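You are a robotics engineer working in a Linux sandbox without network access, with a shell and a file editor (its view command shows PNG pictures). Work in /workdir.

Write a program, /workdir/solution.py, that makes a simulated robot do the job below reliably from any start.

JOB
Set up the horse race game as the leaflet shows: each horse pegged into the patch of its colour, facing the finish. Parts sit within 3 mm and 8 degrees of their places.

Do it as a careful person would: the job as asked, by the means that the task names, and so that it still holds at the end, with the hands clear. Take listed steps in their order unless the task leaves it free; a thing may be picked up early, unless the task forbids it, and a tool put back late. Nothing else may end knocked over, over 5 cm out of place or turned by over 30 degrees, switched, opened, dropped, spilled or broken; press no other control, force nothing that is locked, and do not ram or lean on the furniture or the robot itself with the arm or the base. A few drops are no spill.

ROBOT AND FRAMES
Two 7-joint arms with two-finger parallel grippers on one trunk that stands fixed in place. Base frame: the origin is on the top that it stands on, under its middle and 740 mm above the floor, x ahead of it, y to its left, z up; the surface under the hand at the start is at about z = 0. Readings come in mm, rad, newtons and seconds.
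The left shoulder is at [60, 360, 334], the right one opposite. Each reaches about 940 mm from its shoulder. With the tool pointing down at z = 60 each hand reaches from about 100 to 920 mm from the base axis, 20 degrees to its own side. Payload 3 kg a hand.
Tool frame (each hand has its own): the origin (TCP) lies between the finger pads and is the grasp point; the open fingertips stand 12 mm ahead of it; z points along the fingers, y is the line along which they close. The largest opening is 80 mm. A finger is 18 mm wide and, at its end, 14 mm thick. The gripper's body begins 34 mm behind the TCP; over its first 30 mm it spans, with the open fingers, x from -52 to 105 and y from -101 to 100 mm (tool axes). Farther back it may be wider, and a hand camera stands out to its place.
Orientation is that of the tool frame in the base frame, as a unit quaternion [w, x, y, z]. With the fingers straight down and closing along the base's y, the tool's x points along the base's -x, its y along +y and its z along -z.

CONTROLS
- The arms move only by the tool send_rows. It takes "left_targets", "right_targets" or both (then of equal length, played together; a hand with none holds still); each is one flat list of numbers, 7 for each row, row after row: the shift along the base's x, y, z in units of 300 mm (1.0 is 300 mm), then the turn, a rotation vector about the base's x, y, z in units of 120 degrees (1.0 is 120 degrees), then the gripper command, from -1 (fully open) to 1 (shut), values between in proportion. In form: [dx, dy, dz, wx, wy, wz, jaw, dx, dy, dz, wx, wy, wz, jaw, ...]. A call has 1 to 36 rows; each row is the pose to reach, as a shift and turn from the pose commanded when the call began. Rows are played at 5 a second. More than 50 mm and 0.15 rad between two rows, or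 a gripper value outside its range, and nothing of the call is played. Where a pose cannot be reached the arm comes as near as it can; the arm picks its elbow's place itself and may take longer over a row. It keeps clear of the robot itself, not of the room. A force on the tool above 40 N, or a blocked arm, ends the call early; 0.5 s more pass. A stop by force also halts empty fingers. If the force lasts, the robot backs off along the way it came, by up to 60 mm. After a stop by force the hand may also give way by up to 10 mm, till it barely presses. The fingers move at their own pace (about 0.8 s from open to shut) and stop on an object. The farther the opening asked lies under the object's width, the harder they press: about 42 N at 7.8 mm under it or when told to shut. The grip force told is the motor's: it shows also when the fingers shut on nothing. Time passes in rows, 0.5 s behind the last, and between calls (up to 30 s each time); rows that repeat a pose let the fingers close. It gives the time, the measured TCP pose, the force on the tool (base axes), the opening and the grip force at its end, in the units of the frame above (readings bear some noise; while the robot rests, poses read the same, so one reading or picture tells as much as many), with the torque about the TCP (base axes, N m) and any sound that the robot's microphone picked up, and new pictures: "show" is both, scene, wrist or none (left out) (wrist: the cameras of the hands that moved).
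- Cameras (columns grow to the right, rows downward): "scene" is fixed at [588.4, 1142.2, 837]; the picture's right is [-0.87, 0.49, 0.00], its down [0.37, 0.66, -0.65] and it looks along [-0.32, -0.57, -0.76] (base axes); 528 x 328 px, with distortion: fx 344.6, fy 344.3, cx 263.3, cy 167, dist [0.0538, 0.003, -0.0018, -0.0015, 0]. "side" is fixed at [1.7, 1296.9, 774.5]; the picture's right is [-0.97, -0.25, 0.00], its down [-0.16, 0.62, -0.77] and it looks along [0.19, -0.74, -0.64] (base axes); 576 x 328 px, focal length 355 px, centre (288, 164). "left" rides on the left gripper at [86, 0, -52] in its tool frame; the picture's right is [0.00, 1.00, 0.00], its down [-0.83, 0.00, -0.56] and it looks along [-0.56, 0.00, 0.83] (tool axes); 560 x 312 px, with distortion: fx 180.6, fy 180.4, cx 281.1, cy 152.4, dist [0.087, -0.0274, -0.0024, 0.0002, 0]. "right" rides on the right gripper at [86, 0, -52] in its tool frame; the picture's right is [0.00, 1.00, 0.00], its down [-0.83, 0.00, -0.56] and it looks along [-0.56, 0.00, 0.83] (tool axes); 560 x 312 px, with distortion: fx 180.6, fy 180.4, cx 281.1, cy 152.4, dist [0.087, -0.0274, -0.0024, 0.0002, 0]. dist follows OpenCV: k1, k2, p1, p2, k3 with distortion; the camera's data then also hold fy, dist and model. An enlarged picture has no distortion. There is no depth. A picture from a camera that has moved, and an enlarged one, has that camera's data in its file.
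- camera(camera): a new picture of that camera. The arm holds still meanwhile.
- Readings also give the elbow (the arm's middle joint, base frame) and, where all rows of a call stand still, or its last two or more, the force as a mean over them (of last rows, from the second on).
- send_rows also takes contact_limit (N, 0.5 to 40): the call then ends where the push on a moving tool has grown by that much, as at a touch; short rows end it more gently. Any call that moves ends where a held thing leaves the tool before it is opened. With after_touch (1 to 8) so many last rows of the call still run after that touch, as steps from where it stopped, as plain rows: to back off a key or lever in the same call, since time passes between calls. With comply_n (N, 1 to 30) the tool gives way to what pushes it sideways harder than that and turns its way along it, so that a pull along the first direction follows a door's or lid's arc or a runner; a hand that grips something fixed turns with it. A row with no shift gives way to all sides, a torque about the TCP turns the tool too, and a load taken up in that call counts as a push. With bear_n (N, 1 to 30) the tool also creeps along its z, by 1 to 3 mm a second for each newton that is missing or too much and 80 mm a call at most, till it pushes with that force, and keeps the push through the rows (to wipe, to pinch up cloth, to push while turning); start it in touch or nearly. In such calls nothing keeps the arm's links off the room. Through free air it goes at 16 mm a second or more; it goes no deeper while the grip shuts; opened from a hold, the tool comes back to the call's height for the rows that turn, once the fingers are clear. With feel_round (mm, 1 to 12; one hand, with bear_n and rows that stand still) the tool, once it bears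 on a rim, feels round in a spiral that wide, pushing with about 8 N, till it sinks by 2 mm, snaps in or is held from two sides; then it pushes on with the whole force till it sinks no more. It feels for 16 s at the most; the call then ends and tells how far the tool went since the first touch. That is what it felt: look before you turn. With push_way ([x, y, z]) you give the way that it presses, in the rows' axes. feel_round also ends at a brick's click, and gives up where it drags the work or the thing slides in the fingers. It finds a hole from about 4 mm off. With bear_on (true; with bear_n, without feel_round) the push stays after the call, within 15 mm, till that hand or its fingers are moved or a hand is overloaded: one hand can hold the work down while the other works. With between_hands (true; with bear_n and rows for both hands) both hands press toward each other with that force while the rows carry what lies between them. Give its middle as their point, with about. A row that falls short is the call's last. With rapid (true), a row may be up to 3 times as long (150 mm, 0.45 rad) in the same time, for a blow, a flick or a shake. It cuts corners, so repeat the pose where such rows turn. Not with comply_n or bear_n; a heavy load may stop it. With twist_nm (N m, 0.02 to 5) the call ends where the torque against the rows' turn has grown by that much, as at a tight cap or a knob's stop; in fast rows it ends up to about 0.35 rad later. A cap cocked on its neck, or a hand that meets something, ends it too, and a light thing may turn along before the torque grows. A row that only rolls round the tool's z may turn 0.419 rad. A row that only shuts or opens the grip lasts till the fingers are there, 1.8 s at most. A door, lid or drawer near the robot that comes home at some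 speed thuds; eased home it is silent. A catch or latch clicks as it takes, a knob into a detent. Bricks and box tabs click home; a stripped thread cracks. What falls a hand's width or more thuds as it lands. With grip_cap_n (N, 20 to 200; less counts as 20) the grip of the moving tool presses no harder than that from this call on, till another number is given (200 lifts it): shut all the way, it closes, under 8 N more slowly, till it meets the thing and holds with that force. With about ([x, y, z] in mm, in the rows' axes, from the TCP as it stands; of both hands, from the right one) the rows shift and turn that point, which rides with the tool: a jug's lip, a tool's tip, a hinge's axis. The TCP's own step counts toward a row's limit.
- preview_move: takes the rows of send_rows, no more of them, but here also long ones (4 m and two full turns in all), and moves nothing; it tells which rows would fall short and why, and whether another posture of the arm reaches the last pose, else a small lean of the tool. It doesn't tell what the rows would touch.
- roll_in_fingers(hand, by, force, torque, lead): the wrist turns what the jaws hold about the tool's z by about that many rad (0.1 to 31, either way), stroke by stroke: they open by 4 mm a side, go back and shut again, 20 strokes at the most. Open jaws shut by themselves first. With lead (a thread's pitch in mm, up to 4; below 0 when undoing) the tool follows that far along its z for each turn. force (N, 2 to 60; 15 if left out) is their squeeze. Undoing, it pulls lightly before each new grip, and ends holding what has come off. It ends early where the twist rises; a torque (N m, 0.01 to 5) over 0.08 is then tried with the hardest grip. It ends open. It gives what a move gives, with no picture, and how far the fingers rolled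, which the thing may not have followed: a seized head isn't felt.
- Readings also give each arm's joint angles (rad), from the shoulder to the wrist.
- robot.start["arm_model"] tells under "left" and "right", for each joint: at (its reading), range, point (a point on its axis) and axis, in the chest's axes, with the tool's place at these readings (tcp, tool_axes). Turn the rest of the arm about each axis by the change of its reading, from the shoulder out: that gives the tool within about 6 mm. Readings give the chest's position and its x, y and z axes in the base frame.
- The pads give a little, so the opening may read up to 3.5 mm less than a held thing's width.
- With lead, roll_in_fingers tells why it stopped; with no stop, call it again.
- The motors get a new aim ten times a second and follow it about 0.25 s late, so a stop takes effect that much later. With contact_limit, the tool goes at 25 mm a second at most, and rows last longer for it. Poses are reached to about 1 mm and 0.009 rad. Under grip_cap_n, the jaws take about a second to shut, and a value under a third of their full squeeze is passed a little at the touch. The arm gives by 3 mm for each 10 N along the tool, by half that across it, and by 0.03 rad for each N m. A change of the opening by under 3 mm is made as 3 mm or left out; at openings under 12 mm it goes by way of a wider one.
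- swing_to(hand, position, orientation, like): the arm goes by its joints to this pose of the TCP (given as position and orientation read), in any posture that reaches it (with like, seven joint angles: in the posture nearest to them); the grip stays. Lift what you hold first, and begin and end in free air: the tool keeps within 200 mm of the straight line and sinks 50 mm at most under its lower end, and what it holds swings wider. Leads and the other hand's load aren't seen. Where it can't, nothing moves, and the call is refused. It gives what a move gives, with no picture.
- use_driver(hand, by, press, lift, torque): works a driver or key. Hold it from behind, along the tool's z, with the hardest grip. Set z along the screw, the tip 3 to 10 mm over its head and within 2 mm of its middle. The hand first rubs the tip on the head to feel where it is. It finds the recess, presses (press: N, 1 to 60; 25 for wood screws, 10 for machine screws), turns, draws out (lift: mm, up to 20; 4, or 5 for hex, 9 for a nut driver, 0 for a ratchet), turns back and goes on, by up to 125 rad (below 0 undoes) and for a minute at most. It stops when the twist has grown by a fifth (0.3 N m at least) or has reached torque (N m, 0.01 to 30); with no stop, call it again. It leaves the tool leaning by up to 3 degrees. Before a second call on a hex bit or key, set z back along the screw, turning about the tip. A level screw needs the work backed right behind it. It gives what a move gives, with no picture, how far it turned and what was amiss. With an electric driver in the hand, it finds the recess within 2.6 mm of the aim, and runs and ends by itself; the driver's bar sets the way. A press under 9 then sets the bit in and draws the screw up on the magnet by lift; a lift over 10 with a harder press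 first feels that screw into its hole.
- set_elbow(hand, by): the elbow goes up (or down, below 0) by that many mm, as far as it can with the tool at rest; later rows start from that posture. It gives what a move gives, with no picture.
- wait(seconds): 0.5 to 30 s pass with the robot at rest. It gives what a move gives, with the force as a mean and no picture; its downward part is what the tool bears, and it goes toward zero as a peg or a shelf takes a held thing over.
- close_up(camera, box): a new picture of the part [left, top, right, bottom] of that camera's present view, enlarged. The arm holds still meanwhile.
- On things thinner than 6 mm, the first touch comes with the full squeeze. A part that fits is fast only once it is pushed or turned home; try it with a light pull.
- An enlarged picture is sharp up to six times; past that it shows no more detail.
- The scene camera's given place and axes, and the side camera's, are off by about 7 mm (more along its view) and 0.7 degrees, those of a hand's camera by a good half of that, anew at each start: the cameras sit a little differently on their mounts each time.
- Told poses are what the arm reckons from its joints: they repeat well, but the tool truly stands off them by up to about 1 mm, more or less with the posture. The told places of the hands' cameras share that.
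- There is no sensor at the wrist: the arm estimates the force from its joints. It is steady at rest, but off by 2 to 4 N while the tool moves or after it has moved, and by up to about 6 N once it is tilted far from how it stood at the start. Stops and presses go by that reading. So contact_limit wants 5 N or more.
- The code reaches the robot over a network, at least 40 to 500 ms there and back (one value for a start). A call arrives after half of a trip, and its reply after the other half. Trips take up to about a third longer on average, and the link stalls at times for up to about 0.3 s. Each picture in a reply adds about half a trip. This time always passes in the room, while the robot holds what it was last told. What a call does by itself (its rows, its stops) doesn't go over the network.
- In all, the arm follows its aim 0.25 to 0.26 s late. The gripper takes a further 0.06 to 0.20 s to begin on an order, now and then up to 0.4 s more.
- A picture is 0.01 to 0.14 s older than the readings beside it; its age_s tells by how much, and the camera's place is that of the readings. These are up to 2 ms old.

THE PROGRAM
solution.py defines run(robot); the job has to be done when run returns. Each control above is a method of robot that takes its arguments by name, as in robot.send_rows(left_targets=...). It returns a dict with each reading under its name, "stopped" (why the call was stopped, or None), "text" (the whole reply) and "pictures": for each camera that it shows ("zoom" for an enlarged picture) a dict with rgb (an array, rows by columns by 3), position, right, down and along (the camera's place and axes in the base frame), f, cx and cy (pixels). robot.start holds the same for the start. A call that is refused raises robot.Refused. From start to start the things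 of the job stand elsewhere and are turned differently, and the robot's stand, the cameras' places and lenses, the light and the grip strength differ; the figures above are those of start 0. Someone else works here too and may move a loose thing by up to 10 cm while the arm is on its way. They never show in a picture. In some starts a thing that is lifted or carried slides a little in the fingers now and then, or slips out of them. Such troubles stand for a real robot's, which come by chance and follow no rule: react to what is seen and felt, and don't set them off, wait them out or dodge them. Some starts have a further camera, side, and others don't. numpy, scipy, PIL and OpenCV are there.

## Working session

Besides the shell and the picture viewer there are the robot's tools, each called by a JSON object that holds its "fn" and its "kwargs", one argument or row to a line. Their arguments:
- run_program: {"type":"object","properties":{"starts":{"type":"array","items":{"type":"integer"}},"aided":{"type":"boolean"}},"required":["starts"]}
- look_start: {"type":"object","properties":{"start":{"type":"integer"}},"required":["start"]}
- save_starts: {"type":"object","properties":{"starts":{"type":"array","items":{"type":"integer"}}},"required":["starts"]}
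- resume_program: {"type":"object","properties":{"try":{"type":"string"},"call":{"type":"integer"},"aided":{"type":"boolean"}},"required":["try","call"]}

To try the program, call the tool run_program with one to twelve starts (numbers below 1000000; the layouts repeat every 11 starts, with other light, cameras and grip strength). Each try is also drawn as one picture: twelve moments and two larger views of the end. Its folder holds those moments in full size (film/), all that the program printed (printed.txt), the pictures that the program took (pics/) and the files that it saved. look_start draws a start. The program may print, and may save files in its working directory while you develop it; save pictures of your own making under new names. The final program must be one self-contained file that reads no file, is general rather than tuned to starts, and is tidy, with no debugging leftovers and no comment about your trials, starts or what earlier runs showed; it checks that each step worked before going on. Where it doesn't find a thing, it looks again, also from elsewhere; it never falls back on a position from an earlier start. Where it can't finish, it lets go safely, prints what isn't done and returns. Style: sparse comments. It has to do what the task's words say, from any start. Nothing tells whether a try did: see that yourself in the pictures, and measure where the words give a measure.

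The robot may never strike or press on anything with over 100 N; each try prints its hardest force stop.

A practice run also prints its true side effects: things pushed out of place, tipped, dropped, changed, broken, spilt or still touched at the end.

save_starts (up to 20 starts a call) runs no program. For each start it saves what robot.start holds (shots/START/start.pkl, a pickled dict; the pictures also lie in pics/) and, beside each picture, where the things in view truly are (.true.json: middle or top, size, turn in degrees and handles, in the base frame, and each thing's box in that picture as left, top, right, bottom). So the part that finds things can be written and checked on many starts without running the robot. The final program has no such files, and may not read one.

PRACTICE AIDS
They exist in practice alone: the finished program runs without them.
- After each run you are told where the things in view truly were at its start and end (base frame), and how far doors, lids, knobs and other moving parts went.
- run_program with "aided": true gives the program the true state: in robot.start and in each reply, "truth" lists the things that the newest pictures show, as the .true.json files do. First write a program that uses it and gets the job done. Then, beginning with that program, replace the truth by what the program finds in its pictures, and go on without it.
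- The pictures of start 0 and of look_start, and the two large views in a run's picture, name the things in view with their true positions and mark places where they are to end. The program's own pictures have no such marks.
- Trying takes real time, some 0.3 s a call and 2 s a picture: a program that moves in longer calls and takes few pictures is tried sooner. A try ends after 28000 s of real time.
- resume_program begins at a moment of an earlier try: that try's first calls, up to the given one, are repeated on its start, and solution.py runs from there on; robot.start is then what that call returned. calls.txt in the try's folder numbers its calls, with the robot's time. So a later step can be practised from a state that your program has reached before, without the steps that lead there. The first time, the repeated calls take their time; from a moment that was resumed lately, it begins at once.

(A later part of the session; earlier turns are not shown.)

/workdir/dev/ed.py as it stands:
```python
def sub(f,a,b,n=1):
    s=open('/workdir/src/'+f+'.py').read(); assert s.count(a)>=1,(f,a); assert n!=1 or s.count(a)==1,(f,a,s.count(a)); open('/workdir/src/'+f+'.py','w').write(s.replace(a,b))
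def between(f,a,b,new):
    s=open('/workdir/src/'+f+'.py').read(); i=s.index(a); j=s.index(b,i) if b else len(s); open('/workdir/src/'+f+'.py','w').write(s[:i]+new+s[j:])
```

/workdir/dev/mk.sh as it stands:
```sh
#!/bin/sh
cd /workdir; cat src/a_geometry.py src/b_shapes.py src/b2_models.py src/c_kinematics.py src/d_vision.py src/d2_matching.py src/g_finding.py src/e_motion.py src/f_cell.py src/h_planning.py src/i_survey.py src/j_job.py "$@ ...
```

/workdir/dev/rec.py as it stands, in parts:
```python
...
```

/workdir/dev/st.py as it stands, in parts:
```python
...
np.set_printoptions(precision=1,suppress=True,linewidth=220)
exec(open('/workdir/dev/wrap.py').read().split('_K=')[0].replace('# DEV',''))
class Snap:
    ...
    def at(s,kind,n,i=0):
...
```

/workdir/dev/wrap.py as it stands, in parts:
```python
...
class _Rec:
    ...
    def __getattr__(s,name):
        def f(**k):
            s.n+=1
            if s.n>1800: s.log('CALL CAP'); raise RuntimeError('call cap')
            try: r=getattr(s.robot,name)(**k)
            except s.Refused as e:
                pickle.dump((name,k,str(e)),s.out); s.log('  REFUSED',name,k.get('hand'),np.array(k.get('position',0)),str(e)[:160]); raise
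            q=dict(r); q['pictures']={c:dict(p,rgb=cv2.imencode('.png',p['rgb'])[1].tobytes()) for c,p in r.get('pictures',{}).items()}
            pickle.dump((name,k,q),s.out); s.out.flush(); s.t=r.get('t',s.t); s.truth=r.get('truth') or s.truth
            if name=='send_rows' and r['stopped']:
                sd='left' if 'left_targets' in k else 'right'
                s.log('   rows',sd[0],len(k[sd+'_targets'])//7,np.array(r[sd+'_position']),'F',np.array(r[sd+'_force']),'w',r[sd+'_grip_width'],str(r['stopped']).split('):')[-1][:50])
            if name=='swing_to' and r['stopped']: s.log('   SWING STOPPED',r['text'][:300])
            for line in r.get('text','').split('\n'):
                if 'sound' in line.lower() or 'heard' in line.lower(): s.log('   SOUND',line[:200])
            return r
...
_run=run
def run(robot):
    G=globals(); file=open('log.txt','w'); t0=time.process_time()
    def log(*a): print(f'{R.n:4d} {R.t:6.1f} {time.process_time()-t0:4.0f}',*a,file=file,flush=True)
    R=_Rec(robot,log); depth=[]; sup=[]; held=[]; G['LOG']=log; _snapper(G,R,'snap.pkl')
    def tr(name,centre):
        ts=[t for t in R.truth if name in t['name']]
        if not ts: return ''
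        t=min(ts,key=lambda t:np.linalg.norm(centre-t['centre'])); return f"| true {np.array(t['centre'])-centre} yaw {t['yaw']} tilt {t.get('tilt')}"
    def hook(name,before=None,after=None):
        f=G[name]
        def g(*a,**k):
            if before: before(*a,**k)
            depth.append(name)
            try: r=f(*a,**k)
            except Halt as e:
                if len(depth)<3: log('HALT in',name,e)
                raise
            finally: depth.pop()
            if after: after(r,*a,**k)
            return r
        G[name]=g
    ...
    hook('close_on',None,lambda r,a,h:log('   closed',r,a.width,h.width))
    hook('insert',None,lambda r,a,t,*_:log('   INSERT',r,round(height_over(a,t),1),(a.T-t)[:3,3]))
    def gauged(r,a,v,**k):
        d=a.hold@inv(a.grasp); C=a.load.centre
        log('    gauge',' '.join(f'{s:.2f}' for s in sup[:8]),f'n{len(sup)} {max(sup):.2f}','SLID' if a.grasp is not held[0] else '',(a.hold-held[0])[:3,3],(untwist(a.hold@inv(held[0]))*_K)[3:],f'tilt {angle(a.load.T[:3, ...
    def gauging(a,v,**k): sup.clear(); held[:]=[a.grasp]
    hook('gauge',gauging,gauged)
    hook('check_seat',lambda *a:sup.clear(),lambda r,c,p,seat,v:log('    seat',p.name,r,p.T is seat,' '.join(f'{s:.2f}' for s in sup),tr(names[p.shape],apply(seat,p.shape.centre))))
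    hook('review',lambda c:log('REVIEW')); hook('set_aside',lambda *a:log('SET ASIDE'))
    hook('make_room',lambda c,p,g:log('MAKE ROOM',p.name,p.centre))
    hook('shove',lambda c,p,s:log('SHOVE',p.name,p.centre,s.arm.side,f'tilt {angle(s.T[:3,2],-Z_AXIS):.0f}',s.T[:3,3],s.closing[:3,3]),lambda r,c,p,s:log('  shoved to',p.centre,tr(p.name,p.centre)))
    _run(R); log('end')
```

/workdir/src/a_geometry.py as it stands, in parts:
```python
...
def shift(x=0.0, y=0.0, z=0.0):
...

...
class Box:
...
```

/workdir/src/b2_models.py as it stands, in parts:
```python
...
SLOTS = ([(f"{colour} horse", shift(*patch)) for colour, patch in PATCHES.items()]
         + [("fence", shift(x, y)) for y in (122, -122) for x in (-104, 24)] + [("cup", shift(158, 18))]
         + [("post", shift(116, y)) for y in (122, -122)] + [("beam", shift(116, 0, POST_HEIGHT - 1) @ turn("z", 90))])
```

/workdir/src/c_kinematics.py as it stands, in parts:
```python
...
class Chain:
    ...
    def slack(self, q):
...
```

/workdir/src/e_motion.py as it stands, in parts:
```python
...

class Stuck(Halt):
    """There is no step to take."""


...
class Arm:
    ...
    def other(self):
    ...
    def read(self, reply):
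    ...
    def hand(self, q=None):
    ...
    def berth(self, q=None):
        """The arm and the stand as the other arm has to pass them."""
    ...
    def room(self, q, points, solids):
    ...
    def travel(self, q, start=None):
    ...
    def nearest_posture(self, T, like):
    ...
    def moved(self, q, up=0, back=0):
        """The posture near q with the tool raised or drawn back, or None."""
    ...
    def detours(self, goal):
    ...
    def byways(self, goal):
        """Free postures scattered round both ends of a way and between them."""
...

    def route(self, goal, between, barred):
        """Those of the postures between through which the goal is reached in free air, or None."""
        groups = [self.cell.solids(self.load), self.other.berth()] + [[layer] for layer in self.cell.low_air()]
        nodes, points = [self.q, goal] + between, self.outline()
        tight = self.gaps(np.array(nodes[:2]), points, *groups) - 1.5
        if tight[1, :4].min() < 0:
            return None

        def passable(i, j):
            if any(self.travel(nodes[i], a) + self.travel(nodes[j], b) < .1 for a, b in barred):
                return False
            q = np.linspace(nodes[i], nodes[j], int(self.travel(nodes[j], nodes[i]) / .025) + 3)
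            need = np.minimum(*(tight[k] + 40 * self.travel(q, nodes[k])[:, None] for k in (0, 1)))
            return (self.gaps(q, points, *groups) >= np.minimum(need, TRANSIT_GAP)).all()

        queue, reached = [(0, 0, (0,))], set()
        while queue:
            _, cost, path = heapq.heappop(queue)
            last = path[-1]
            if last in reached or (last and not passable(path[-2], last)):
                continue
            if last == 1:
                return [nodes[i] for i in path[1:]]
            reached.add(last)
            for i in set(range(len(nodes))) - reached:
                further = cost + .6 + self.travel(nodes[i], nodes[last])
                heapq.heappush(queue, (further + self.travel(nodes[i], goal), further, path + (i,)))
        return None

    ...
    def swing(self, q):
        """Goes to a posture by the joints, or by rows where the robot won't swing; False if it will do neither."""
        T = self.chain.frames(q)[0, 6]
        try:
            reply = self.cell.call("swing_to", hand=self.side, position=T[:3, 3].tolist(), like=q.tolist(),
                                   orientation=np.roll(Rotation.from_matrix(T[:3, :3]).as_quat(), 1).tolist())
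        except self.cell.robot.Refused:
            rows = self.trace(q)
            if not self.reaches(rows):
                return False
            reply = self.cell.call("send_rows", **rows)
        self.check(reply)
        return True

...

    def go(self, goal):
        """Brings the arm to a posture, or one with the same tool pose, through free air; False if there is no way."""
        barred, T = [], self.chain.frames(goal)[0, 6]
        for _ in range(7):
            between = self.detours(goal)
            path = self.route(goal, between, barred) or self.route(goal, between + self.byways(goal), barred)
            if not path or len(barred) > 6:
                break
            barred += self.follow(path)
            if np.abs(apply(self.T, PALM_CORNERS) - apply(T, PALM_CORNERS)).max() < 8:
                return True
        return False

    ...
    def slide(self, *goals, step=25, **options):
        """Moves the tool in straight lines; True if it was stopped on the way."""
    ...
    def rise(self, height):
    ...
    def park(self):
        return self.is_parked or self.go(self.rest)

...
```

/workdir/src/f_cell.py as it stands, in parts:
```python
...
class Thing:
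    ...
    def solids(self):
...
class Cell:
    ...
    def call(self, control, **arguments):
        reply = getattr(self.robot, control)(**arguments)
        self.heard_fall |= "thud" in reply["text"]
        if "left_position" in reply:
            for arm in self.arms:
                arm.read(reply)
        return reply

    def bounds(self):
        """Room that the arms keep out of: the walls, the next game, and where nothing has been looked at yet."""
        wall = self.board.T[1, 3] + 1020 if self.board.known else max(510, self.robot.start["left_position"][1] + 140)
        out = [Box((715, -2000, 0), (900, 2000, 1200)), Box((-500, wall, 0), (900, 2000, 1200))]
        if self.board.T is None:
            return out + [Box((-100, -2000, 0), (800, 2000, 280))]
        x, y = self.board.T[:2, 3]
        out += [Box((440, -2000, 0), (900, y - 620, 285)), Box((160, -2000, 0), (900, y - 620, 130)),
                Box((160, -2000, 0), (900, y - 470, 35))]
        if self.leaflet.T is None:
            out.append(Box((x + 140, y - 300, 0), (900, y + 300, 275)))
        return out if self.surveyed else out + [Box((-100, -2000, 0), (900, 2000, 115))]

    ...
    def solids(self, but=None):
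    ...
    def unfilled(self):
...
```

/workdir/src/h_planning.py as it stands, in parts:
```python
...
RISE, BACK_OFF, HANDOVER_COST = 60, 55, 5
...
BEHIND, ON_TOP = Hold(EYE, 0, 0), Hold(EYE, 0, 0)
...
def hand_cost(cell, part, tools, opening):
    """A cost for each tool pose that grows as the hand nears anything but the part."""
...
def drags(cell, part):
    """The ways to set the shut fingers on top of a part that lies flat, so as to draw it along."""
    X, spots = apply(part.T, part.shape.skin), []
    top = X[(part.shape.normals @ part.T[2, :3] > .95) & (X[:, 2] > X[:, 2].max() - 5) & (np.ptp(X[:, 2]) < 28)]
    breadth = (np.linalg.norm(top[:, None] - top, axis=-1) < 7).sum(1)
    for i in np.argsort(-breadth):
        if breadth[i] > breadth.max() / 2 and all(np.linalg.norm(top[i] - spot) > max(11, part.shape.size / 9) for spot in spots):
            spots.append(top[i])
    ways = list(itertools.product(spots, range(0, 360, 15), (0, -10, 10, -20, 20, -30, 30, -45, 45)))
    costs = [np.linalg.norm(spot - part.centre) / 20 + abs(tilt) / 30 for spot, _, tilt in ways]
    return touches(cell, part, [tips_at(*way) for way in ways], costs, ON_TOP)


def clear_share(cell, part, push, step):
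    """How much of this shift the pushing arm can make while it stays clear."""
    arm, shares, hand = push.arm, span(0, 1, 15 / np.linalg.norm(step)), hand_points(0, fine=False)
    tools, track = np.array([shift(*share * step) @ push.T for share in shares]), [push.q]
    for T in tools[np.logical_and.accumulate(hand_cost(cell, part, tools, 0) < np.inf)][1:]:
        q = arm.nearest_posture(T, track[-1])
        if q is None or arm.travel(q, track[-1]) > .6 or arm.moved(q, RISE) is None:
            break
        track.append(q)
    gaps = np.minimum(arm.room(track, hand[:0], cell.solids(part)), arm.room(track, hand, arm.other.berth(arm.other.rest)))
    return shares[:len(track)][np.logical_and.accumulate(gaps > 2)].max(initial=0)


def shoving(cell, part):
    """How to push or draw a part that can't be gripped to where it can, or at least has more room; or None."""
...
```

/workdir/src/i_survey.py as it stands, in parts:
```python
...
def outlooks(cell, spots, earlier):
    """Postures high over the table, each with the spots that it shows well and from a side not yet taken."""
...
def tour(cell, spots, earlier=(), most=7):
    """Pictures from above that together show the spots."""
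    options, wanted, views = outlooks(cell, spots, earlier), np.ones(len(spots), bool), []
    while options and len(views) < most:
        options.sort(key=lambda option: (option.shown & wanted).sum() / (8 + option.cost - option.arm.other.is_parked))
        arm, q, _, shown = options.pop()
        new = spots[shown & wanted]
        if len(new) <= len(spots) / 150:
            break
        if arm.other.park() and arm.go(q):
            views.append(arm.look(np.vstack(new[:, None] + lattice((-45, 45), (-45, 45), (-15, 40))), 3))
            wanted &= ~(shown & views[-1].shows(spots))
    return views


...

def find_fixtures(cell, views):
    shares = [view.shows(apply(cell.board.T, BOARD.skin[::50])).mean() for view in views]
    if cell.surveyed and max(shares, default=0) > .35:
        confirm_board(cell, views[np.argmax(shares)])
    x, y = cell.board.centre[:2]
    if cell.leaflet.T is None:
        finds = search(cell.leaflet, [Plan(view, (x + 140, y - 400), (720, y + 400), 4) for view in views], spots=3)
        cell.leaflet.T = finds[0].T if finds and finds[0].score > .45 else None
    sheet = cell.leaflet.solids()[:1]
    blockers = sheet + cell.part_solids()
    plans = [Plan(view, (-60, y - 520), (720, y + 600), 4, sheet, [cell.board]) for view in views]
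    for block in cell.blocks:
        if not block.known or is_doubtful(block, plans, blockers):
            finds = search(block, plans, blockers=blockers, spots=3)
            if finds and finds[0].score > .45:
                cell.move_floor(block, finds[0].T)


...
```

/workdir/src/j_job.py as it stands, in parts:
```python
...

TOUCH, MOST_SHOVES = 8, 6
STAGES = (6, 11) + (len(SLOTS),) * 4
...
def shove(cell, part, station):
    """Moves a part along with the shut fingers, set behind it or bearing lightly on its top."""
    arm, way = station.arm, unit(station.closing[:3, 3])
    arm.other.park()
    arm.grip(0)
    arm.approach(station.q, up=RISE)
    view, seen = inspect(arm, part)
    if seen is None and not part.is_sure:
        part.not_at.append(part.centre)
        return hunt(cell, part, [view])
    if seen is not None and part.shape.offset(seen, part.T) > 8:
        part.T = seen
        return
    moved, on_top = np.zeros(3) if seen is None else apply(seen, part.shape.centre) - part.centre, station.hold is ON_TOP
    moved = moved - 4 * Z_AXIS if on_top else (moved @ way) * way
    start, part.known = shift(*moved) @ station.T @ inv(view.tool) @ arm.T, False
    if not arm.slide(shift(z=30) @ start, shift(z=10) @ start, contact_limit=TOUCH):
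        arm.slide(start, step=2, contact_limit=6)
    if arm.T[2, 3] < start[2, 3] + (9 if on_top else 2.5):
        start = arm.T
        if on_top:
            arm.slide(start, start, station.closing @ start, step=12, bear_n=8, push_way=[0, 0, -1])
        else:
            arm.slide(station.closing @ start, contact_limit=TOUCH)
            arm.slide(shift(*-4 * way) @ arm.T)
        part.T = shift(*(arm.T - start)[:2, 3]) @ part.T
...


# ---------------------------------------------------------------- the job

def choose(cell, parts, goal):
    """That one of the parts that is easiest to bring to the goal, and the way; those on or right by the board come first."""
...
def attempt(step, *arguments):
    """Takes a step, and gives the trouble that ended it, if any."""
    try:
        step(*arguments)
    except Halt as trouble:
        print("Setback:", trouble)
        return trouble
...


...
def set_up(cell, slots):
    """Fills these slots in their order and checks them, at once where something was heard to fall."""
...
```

```bash
cd /workdir; python - <<'E'
exec(open('dev/ed.py').read())
sub('e_motion', '''    def route(self, goal, between, barred):
        """Those of the postures between through which the goal is reached in free air, or None."""
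''', '''    def route(self, goal, between, barred, widening):
        """Those of the postures between through which the goal is reached in free air, or None.

        From a tight start or end the gaps have to widen by so many mm for each rad of the way.
        """
''')
sub('e_motion', "tight[k] + 40 * self.travel", "tight[k] + widening * self.travel")
sub('e_motion', "    def go(self, goal):", "    def go(self, goal, widening=40):")
sub('e_motion', "self.route(goal, between, barred) or self.route(goal, between + self.byways(goal), barred)",
 "self.route(goal, between, barred, widening) or self.route(goal, between + self.byways(goal), barred, widening)")
sub('e_motion', "return self.is_parked or self.go(self.rest)", "return self.is_parked or self.go(self.rest) or self.go(self.rest, widening=4)")
sub('e_motion', '''class Stuck(Halt):''', '''class Refusal(Halt):
    """The robot would not make a move."""


class Stuck(Halt):''')
sub('e_motion', "except self.cell.robot.Refused:", "except Refusal:")
sub('f_cell', """        reply = getattr(self.robot, control)(**arguments)
""", """        try:
            reply = getattr(self.robot, control)(**arguments)
        except self.robot.Refused as refusal:
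            raise Refusal(f"{control} was refused") from refusal
""")
sub('f_cell', '''the walls, the next game, and where nothing has been looked at yet."""''', '''the walls, the next game, and where nothing has been looked at."""''')
sub('f_cell', "Box((-500, wall, 0), (900, 2000, 1200))]", "Box((-500, wall, 0), (900, 2000, 1200)),\n               Box((-1200, -2000, -500), (-220, 2000, 170))]")
sub('i_survey', """    options, wanted, views = outlooks(cell, spots, earlier), np.ones(len(spots), bool), []
    while options and len(views) < most:
""", """    options, wanted, views = outlooks(cell, spots, earlier), np.ones(len(spots), bool), []
    for _ in range(min(len(options), most + 12)):
""")
sub('i_survey', "        if len(new) <= len(spots) / 150:\n", "        if len(views) == most or len(new) <= len(spots) / 150:\n")
sub('i_survey', """    find_fixtures(cell, views)
    y, floors""", """    if not views:
        return
    find_fixtures(cell, views)
    y, floors""")
sub('h_planning', """    for T in tools[np.logical_and.accumulate(hand_cost(cell, part, tools, 0) < np.inf)][1:]:
        q = arm.nearest_posture(T, track[-1])
        if q is None or arm.travel(q, track[-1]) > .6 or arm.moved(q, RISE) is None:
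            break
        track.append(q)
    gaps = np.minimum(arm.room(track, hand[:0], cell.solids(part)), arm.room(track, hand, arm.other.berth(arm.other.rest)))
""", """    tops, robot = [push.q], arm.other.berth(arm.other.rest)
    for T in tools[np.logical_and.accumulate(hand_cost(cell, part, tools, 0) < np.inf)][1:]:
        q = arm.nearest_posture(T, track[-1])
        above = None if q is None else arm.moved(q, RISE)
        if above is None or arm.travel(q, track[-1]) > .6 or arm.chain.slack(np.array([q, above])).min() < .08:
            break
        track.append(q)
        tops.append(above)
    gaps = np.min([arm.room(track, hand[:0], cell.solids(part)), arm.room(track, hand, robot), arm.room(tops, hand, robot)], 0)
""")
sub('h_planning', "abs(tilt) / 30 for spot, _, tilt in ways]", "abs(tilt) / 30 + 4 * part.shape.is_round for spot, _, tilt in ways]")
between('j_job', "        start = arm.T\n        if on_top:", "\n\n# ---------------------------------------------------------------- the job", """        start = shift(z=-2 * on_top) @ arm.T
        arm.slide(start, station.closing @ start, contact_limit=TOUCH + 10 * on_top)
        part.T = shift(*(arm.T - start)[:2, 3]) @ part.T
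        if not on_top:
            arm.slide(shift(*-4 * way) @ arm.T)
    arm.rise(RISE)
    if arm.T[2, 3] < start[2, 3] + RISE / 2:
        arm.slide(shift(z=RISE) @ start, contact_limit=TOUCH)
""")
sub('j_job', """    except Halt as trouble:
        print("Setback:", trouble)""", """    except Exception as trouble:
        print("Setback:", trouble)""")
between('j_job', "def run(robot):", None, '''def run(robot):
    cell = Cell(robot)
    if any(attempt(get_ready, cell) is None for _ in range(2)):
        for count in STAGES:
            if cell.unfilled():
                set_up(cell, SLOTS[:count])
    for arm in cell.arms:
        attempt(arm.park)
    undone = ", ".join(name for name, _ in cell.unfilled())
    print(f"Not set up: {undone}" if undone else "The game is set up.")
''')
s=open('dev/wrap.py').read()
s=s.replace("raise RuntimeError('call cap')","raise SystemExit('call cap')")
s=s.replace("""                if len(depth)<3: log('HALT in',name,e)
                raise
""","""                if len(depth)<3: log('HALT in',name,e)
                raise
            except Exception:
                log('BUG in',name,traceback.format_exc()); raise
""")
s=s.replace("    hook('review',lambda c:log('REVIEW'));","    hook('advance'); hook('get_ready'); hook('hindrance',None,lambda r,*a:log('  hindrance',[p.name for p in r]))\n    hook('review',lambda c:log('REVIEW'));")
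s=s.replace("if len(depth)<3: log('HALT","if len(depth)<4 and name!='advance': log('HALT")
open('dev/wrap.py','w').write(s)
E
cat > dev/w6.py <<'E'
exec(open('/workdir/dev/st.py').read())
S=Snap('038_start886'); c,v=S.at('stock',403); a=c.arms[1]
for w in (40,4,0):
    t=time.time(); b=a.detours(a.rest); r=a.route(a.rest,b,[],w) or a.route(a.rest,b+a.byways(a.rest),[],w); print(w,r and len(r),time.time()-t)
c,_,_=S.at('advance',389); p=next(p for p in c.parts if p.name=='cup'); t=time.time(); s=shoving(c,p)
print(s and (s.arm.side[0],round(s.cost,1),s.T[:3,3].round(),s.T[:3,2],s.T[:3,0],s.q,s.closing[:3,3],s.hold is ON_TOP),time.time()-t)
E
python dev/w6.py; cat dev/u6.py
```

```text
40 None 1.6768836975097656
4 None 1.6629524230957031
0 None 1.6605796813964844
('l', np.float64(8.4), array([-54., -94.,  18.]), array([-0.1,  0.5, -0.9]), array([ 0.1, -0.9, -0.5]), array([-2.5, -1.3, -2. ,  2. , -1. ,  1.4, -2.2]), array([141.2,  15. ,   0. ]), False) 74.41061615943909
exec(open('/workdir/dev/st.py').read())
def probe(run,n,name):
    S=Snap(run); c,_,_=S.at('advance',n); part=next(p for p in c.parts if p.name==name); t=time.time()
    for a in c.arms: a.barred=[]
    ds=drags(c,part); s=shoving(c,part)
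    print(run,n,part.centre,len(ds),'->',s and (s.arm.side,'top' if s.hold is ON_TOP else 'behind',round(float(s.cost),1),round(angle(s.T[:3,2],-Z_AXIS)),s.T[:3,3],s.closing[:3,3]),round(time.time()-t))
probe('034_start771',300,'purple horse'); probe('034_start771',318,'purple horse'); probe('034_start771',340,'purple horse'); probe('034_start776',538,'black horse'); probe('034_start776',578,'black horse')
```

```bash
cd /workdir; python - <<'E'
exec(open('dev/ed.py').read())
sub('e_motion', '''    def route(self, goal, between, barred, widening):
        """Those of the postures between through which the goal is reached in free air, or None.

        From a tight start or end the gaps have to widen by so many mm for each rad of the way.
        """
''', '''    def route(self, goal, between, barred):
        """Those of the postures between through which the goal is reached in free air, or None."""
''')
sub('e_motion', "tight[k] + widening * self.travel", "tight[k] + 40 * self.travel")
sub('e_motion', "    def go(self, goal, widening=40):", "    def go(self, goal):")
sub('e_motion', "self.route(goal, between, barred, widening) or self.route(goal, between + self.byways(goal), barred, widening)","self.route(goal, between, barred) or self.route(goal, between + self.byways(goal), barred)")
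sub('e_motion', "return self.is_parked or self.go(self.rest) or self.go(self.rest, widening=4)", "return self.is_parked or self.go(self.rest)")
E
sh dev/mk.sh dev/wrap.py; python -c "import solution"; timeout 560 python dev/u6.py
```

```text
034_start771 300 [181.9 459.8   6.3] 121 -> ('left', 'top', 3.9, 45, array([186.7, 474.9,  25.7]), array([-51.2, 123.8,   0. ])) 27
034_start771 318 [174.1 385.4   6.3] 1 -> None 51
034_start771 340 [172.3 369.9   6.3] 0 -> None 52
034_start776 538 [407.  188.2  28.3] 96 -> ('left', 'top', 2.9, 30, array([393.4, 202.9,  48.1]), array([-16.7,  68. ,   0. ])) 30
034_start776 578 [410.2 169.4  28.3] 19 -> ('right', 'top', 3.2, 30, array([396.4, 189.6,  47.5]), array([-50.5,  62.8,   0. ])) 28
```

{"fn": "run_program", "kwargs": {
  "starts": [886]
}}

```text
start 886: the program ran to its end; ended at 1183 s after 513 calls; force stops 0; side effects: none; picture: runs/039_start886/film.png
truly, at the start (base frame, mm): race track board middle [325.0, 272.0, 11.0], turned -91.0 degrees; red horse middle [330.0, 749.0, 25.0], turned 58.0 degrees; blue horse middle [512.0, 582.0, 25.0], turned 6.0 degrees; yellow horse middle [218.0, 723.0, 25.0], turned 168.0 degrees; purple horse middle [78.0, 539.0, 25.0], turned 92.0 degrees; orange horse middle [169.0, 498.0, 25.0], turned -139.0 degrees; black horse middle [519.0, 642.0, 25.0], turned 111.0 degrees; white fence middle [72.0, 194.0, 20.0], turned -38.0 degrees; white fence middle [117.0, 28.0, 20.0], turned 41.0 degrees; white fence middle [322.0, -10.0, 30.0], turned -88.0 degrees; white fence middle [367.0, -8.0, 30.0], turned -88.0 degrees; striped post middle [420.0, 42.0, 58.0], turned -88.0 degrees; striped post middle [422.0, -6.0, 58.0], turned -88.0 degrees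; little gold cup middle [72.0, -72.0, 25.0], turned -29.0 degrees; finish beam middle [466.0, -113.0, 13.0], turned 91.0 degrees; race game leaflet middle [586.0, 332.0, 133.0], turned -90.0 degrees
truly, at the end (base frame, mm): race track board middle [325.0, 272.0, 11.0], turned -91.0 degrees; red horse middle [418.0, 402.0, 37.0], turned -91.0 degrees; blue horse middle [380.0, 339.0, 37.0], turned -91.0 degrees; yellow horse middle [345.0, 403.0, 37.0], turned -91.0 degrees; purple horse middle [308.0, 341.0, 37.0], turned -91.0 degrees; orange horse middle [274.0, 405.0, 37.0], turned -91.0 degrees; black horse middle [236.0, 342.0, 37.0], turned -92.0 degrees; white fence middle [205.0, 379.0, 32.0], turned 89.0 degrees; white fence middle [203.0, 250.0, 32.0], turned -91.0 degrees; white fence middle [446.0, 246.0, 32.0], turned -91.0 degrees; white fence middle [449.0, 373.0, 32.0], turned -92.0 degrees; striped post middle [444.0, 154.0, 60.0], turned 2.0 degrees; striped post middle [200.0, 159.0, 60.0], turned 61.0 degrees; little gold cup middle [339.0, 114.0, 37.0], turned -59.0 degrees; finish beam middle [323.0, 156.0, 110.0], turned -91.0 degrees
Setback: the cup slipped out
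The game is set up.
```

```bash
cd /workdir; sed -n '/===  cup/,/===  post/p' runs/039_start886/log.txt | grep -v "tour\|seat\|stock" | cut -c1-230 | head -70; grep -c BUG runs/039_start886/log.txt; grep -n "REVIEW\|SOUND" runs/039_start886/log.txt
```

```text
 314  694.3  149 ===  cup [158.  18.   0.]
 314  694.3  156  plan cup [ 55.7 -77.2  11.7] NO WAY
 314  694.3  156 MAKE ROOM cup [ 55.7 -77.2  11.7]
 314  694.3  157   hindrance []
 314  694.3  190 SHOVE cup [ 55.7 -77.2  11.7] left tilt 30 [  4.8 -89.8  27.9] [136.6  38.8   0. ]
 323  743.4  190     fit inspect cup 0.18 [ 2.5  3.2  0.1  0.  -0.  -1.3] yaw -72.3 tilt 87.1 
 323  743.4  190     fit inspect cup 0.06 [-3.5 -4.2 -0.1  0.   0.   0. ] yaw 0.0 tilt 0.2 
 323  743.4  190     fit inspect cup 0.16 [ 1.6 -1.9 -0.1  0.  -0.  -6.2] yaw 102.9 tilt 87.1 
 325  749.5  190    rows l 5 [  3.3 -90.1  31.3] F [-1.3 -0.3  1.8] w 0.0  the force on the tool changed by as much as was a
 326  750.9  190   shoved to [ 55.7 -77.2  11.7] 
 326  750.9  190 HUNT cup
 333  761.0  192    search cup [(0.67, 33, -108, 25), (0.54, 24, -113, 12), (0.54, 25, -115, 12), (0.5, 22, -106, 12)]
 333  761.0  199    tumbled cup [(0.71, 30, -109, 18, 179), (0.71, 30, -109, 18, 180), (0.71, 30, -109, 18, 180), (0.71, 30, -109, 18, 180)]
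 333  761.0  199  found cup [  30.3 -108.6   18. ] tilt 179 1 
 333  761.0  206  plan cup [  30.3 -108.6   18. ] 6.6 [l c0.6 tilt30 roll0 at[0. 0. 2.] w22+14] <meet [390. 231. 256.] w26> [r c0.1 tilt0 roll0 at[-0.  0. 32.] w26+7]
 333  761.0  206   pick
 337  781.9  206     fit inspect cup 0.48 [-1.5  8.1  0.6 -0.1  0.   0. ] yaw -62.9 tilt 179.4 
 337  781.9  206     fit inspect cup 0.67 [-0.9  0.6 -0.5 -0.1  0.  -0. ] yaw -0.0 tilt 179.9 
 339  790.1  206    closed True 20.6 22
 341  791.6  206     gauge 0.79 0.80 0.79 0.79 0.80 0.79 0.79 0.78 n8 0.80  [-0.7  0.1 -0.6] [-0.5 -0.   0.3] tilt 179.3 
 341  791.6  208  plan cup [  32.4 -108.6   85.2] 5.5 <meet [390. 231. 257.] w26> [r c0.1 tilt0 roll0 at[-0.  0. 32.] w26+7]
 341  791.6  208   hand_over
 343  801.9  208    SWING STOPPED t: 801.9
left_position: [389.7, 193.6, 247.6]
left_orientation: [-0.447, -0.497, 0.673, -0.316]
left_force: [-0.1, -1.6, 1.3]
left_ft_torque: [-0.17, 0.13, -0.06]
left_grip_width: 0.0
left_finger_force: 26.0
left_joint angles: [0.988, -0.25, -0.979, 2.663, 0.953, 1.257, 0.71]
left_elbow: [99.0, 426.
 343  801.9  208    SOUND heard: thud
 343  801.9  208 HALT in hand_over the cup slipped out
 343  801.9  208 HUNT cup
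 355  810.9  211    search cup [(0.74, 403, 296, 34), (0.72, 404, 296, 34), (0.55, 403, 283, 37), (0.51, 348, 400, 34), (0.49, 404, 295, 47)]
 355  810.9  218    tumbled cup [(0.85, 405, 299, 30, 89), (0.84, 405, 299, 30, 88), (0.83, 405, 299, 30, 88), (0.79, 405, 299, 29, 85)]
 355  810.9  218  found cup [404.8 299.   29.9] tilt 89 0 
 355  810.9  225  plan cup [404.8 299.   29.9] NO WAY
 355  810.9  225 MAKE ROOM cup [404.8 299.   29.9]
 355  810.9  228   hindrance ['fence']
 355  810.9  267 SHOVE cup [404.8 299.   29.9] right tilt 0 [403.8 283.2  54.2] [-15.1 -60.1   0. ]
 362  859.7  268     fit inspect cup 0.63 [-2.8  0.4  0.4 -0.   0.   0.2] yaw -0.4 tilt 89.0 
 364  866.5  268    rows r 5 [401.7 285.3  59. ] F [ 0.4 -0.4  0.4] w 0.0  the force on the tool changed by as much as was a
 366  871.5  268   shoved to [389.3 238.5  29.9] 
 366  871.5  268 HUNT cup
 376  878.5  271    search cup [(1.0, 394, 256, 47), (0.79, 394, 253, 37), (0.72, 345, 399, 34), (0.66, 403, 265, 34), (0.65, 352, 398, 34)]
 376  878.5  271  found cup [393.9 255.5  47. ] tilt 180 0 
 376  878.5  277  plan cup [393.9 255.5  47. ] 6.2 [r c0.1 tilt0 roll0 at[0. 0. 2.] w22+14] <meet [390. 202. 192.] w26> [l c0.1 tilt15 roll0 at[-0.  0. 32.] w26+7]
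 376  878.5  277   pick
 380  894.3  277     fit inspect cup 0.67 [-0.3  1.9 -0.4 -0.  -0.   0. ] yaw 0.0 tilt 180.0 
 382  900.1  277    closed True 20.7 22
 384  901.6  277     gauge 0.68 0.68 0.68 0.68 0.68 0.68 0.68 0.68 n8 0.68  [-0.3  0.3 -0.3] [-0.2  0.1 -0. ] tilt 179.9 
 384  901.6  279  plan cup [394.3 256.9 106.1] 5.6 <meet [390. 202. 192.] w26> [l c0.1 tilt15 roll0 at[-0.  0. 32.] w26+7]
 384  901.6  279   hand_over
 391  919.4  281     gauge 0.77 0.78 0.78 0.78 0.78 0.78 0.78 0.78 n8 0.78  [-0.5  0.3 -0. ] [-0.   0.1  0. ] tilt 96.9 
 392  919.4  281     fit hand_over cup 0.77 [-0.2 -1.5  1.  -0.1 -0.  -0. ] yaw -180.0 tilt 97.0 
 394  925.8  281    closed True 24.9 25.6
 399  936.3  282     gauge 0.81 0.81 0.81 0.81 0.81 0.81 0.81 0.81 n8 0.81  [ 0.1  0.3 -1.1] [-0.5  0.1 -0.1] tilt 96.8 
 399  936.3  282  plan cup [389.2 213.5 191.3] 0.1 [l c0.1 tilt15 roll-1 at[ 0. -0. 31.] w26+7]
 399  936.3  282   place
 404  952.8  287     gauge 0.76 0.76 0.76 0.76 0.76 0.76 0.76 0.75 n8 0.76  [-0.1  0.2 -1.2] [-0.4  0.  -0.1] tilt 0.2 
 404  952.8  287     fit aim board 0.71 [ 2.7  2.6  0.   0.1 -0.  -0.3] yaw -91.9 tilt 0.1 
 406  956.8  287     gauge 0.77 0.77 0.77 0.77 0.77 0.77 0.77 0.76 n8 0.77  [ 0.   0.2 -1.3] [-0.4  0.1 -0.1] tilt 0.2 
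 406  956.8  287     fit aim board 0.74 [-0.4 -0.   0.3  0.1 -0.1  0.1] yaw -91.8 tilt 0.2 
 407  959.6  287    rows l 7 [340.5 114.3  61.9] F [-0.9  0.   2.2] w 24.9  the force on the tool changed by as much as was a
 408  963.2  287    rows l 2 [339.8 113.4  51.9] F [-0.2  0.4  2.2] w 24.8  it sank and bears again, or is held from two side
 409  963.2  288     gauge 0.78 0.62 0.65 0.70 0.68 0.53 0.48 n7 0.78  [-0.   0.2 -1.6] [-0.4 -0.  -0.1] tilt 0.1 
 409  963.2  288    INSERT True -0.1 [-0.1 -0.5 -0.2]
 412  967.5  288 REVIEW
 419  972.1  288     fit review board 0.63 [-0.9 -0.7 -0.  -0.  -0.   0.2] yaw -91.6 tilt 0.0 
0
138: 212  472.5  103 REVIEW
257: 343  801.9  208    SOUND heard: thud
303: 412  967.5  288 REVIEW
328: 419  972.1  290 REVIEW
415: 506 1169.9  345 REVIEW
```

```bash
cd /workdir; python - <<'E'
exec(open('dev/ed.py').read())
sub('j_job', """    if seen is None and not part.is_sure:
        part.not_at.append(part.centre)
        return hunt""", """    if seen is None and (part.doubts < 2 or not part.is_sure):
        part.doubts += 1
        part.not_at += [part.centre] * (not part.is_sure)
        return hunt""")
sub('j_job', "TOUCH, MOST_SHOVES = 8, 6", "TOUCH, MOST_SHOVES = 8, 8")
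E
sh dev/mk.sh dev/wrap.py; python -c "import solution"; rm -rf src_bak11; cp -r src src_bak11
cat > dev/judge.py <<'E'
import sys,glob,re
for d in sorted(glob.glob(f'/workdir/runs/{sys.argv[1]}_*')):
    L=open(d+'/log.txt').read().split('\n'); P=open(d+'/printed.txt').read().strip().split('\n')
    print(d.split('/')[-1],L[-2][:24],{k:sum(k in l for l in L) for k in('HUNT','SHOVE','SOUND','BUG','INSERT False','SET ASIDE','passed its limit','STOPPED') if any(k in l for l in L)},[p.replace('Setback: ','') for p in P][:9])
E
```

```text
(no output)
```

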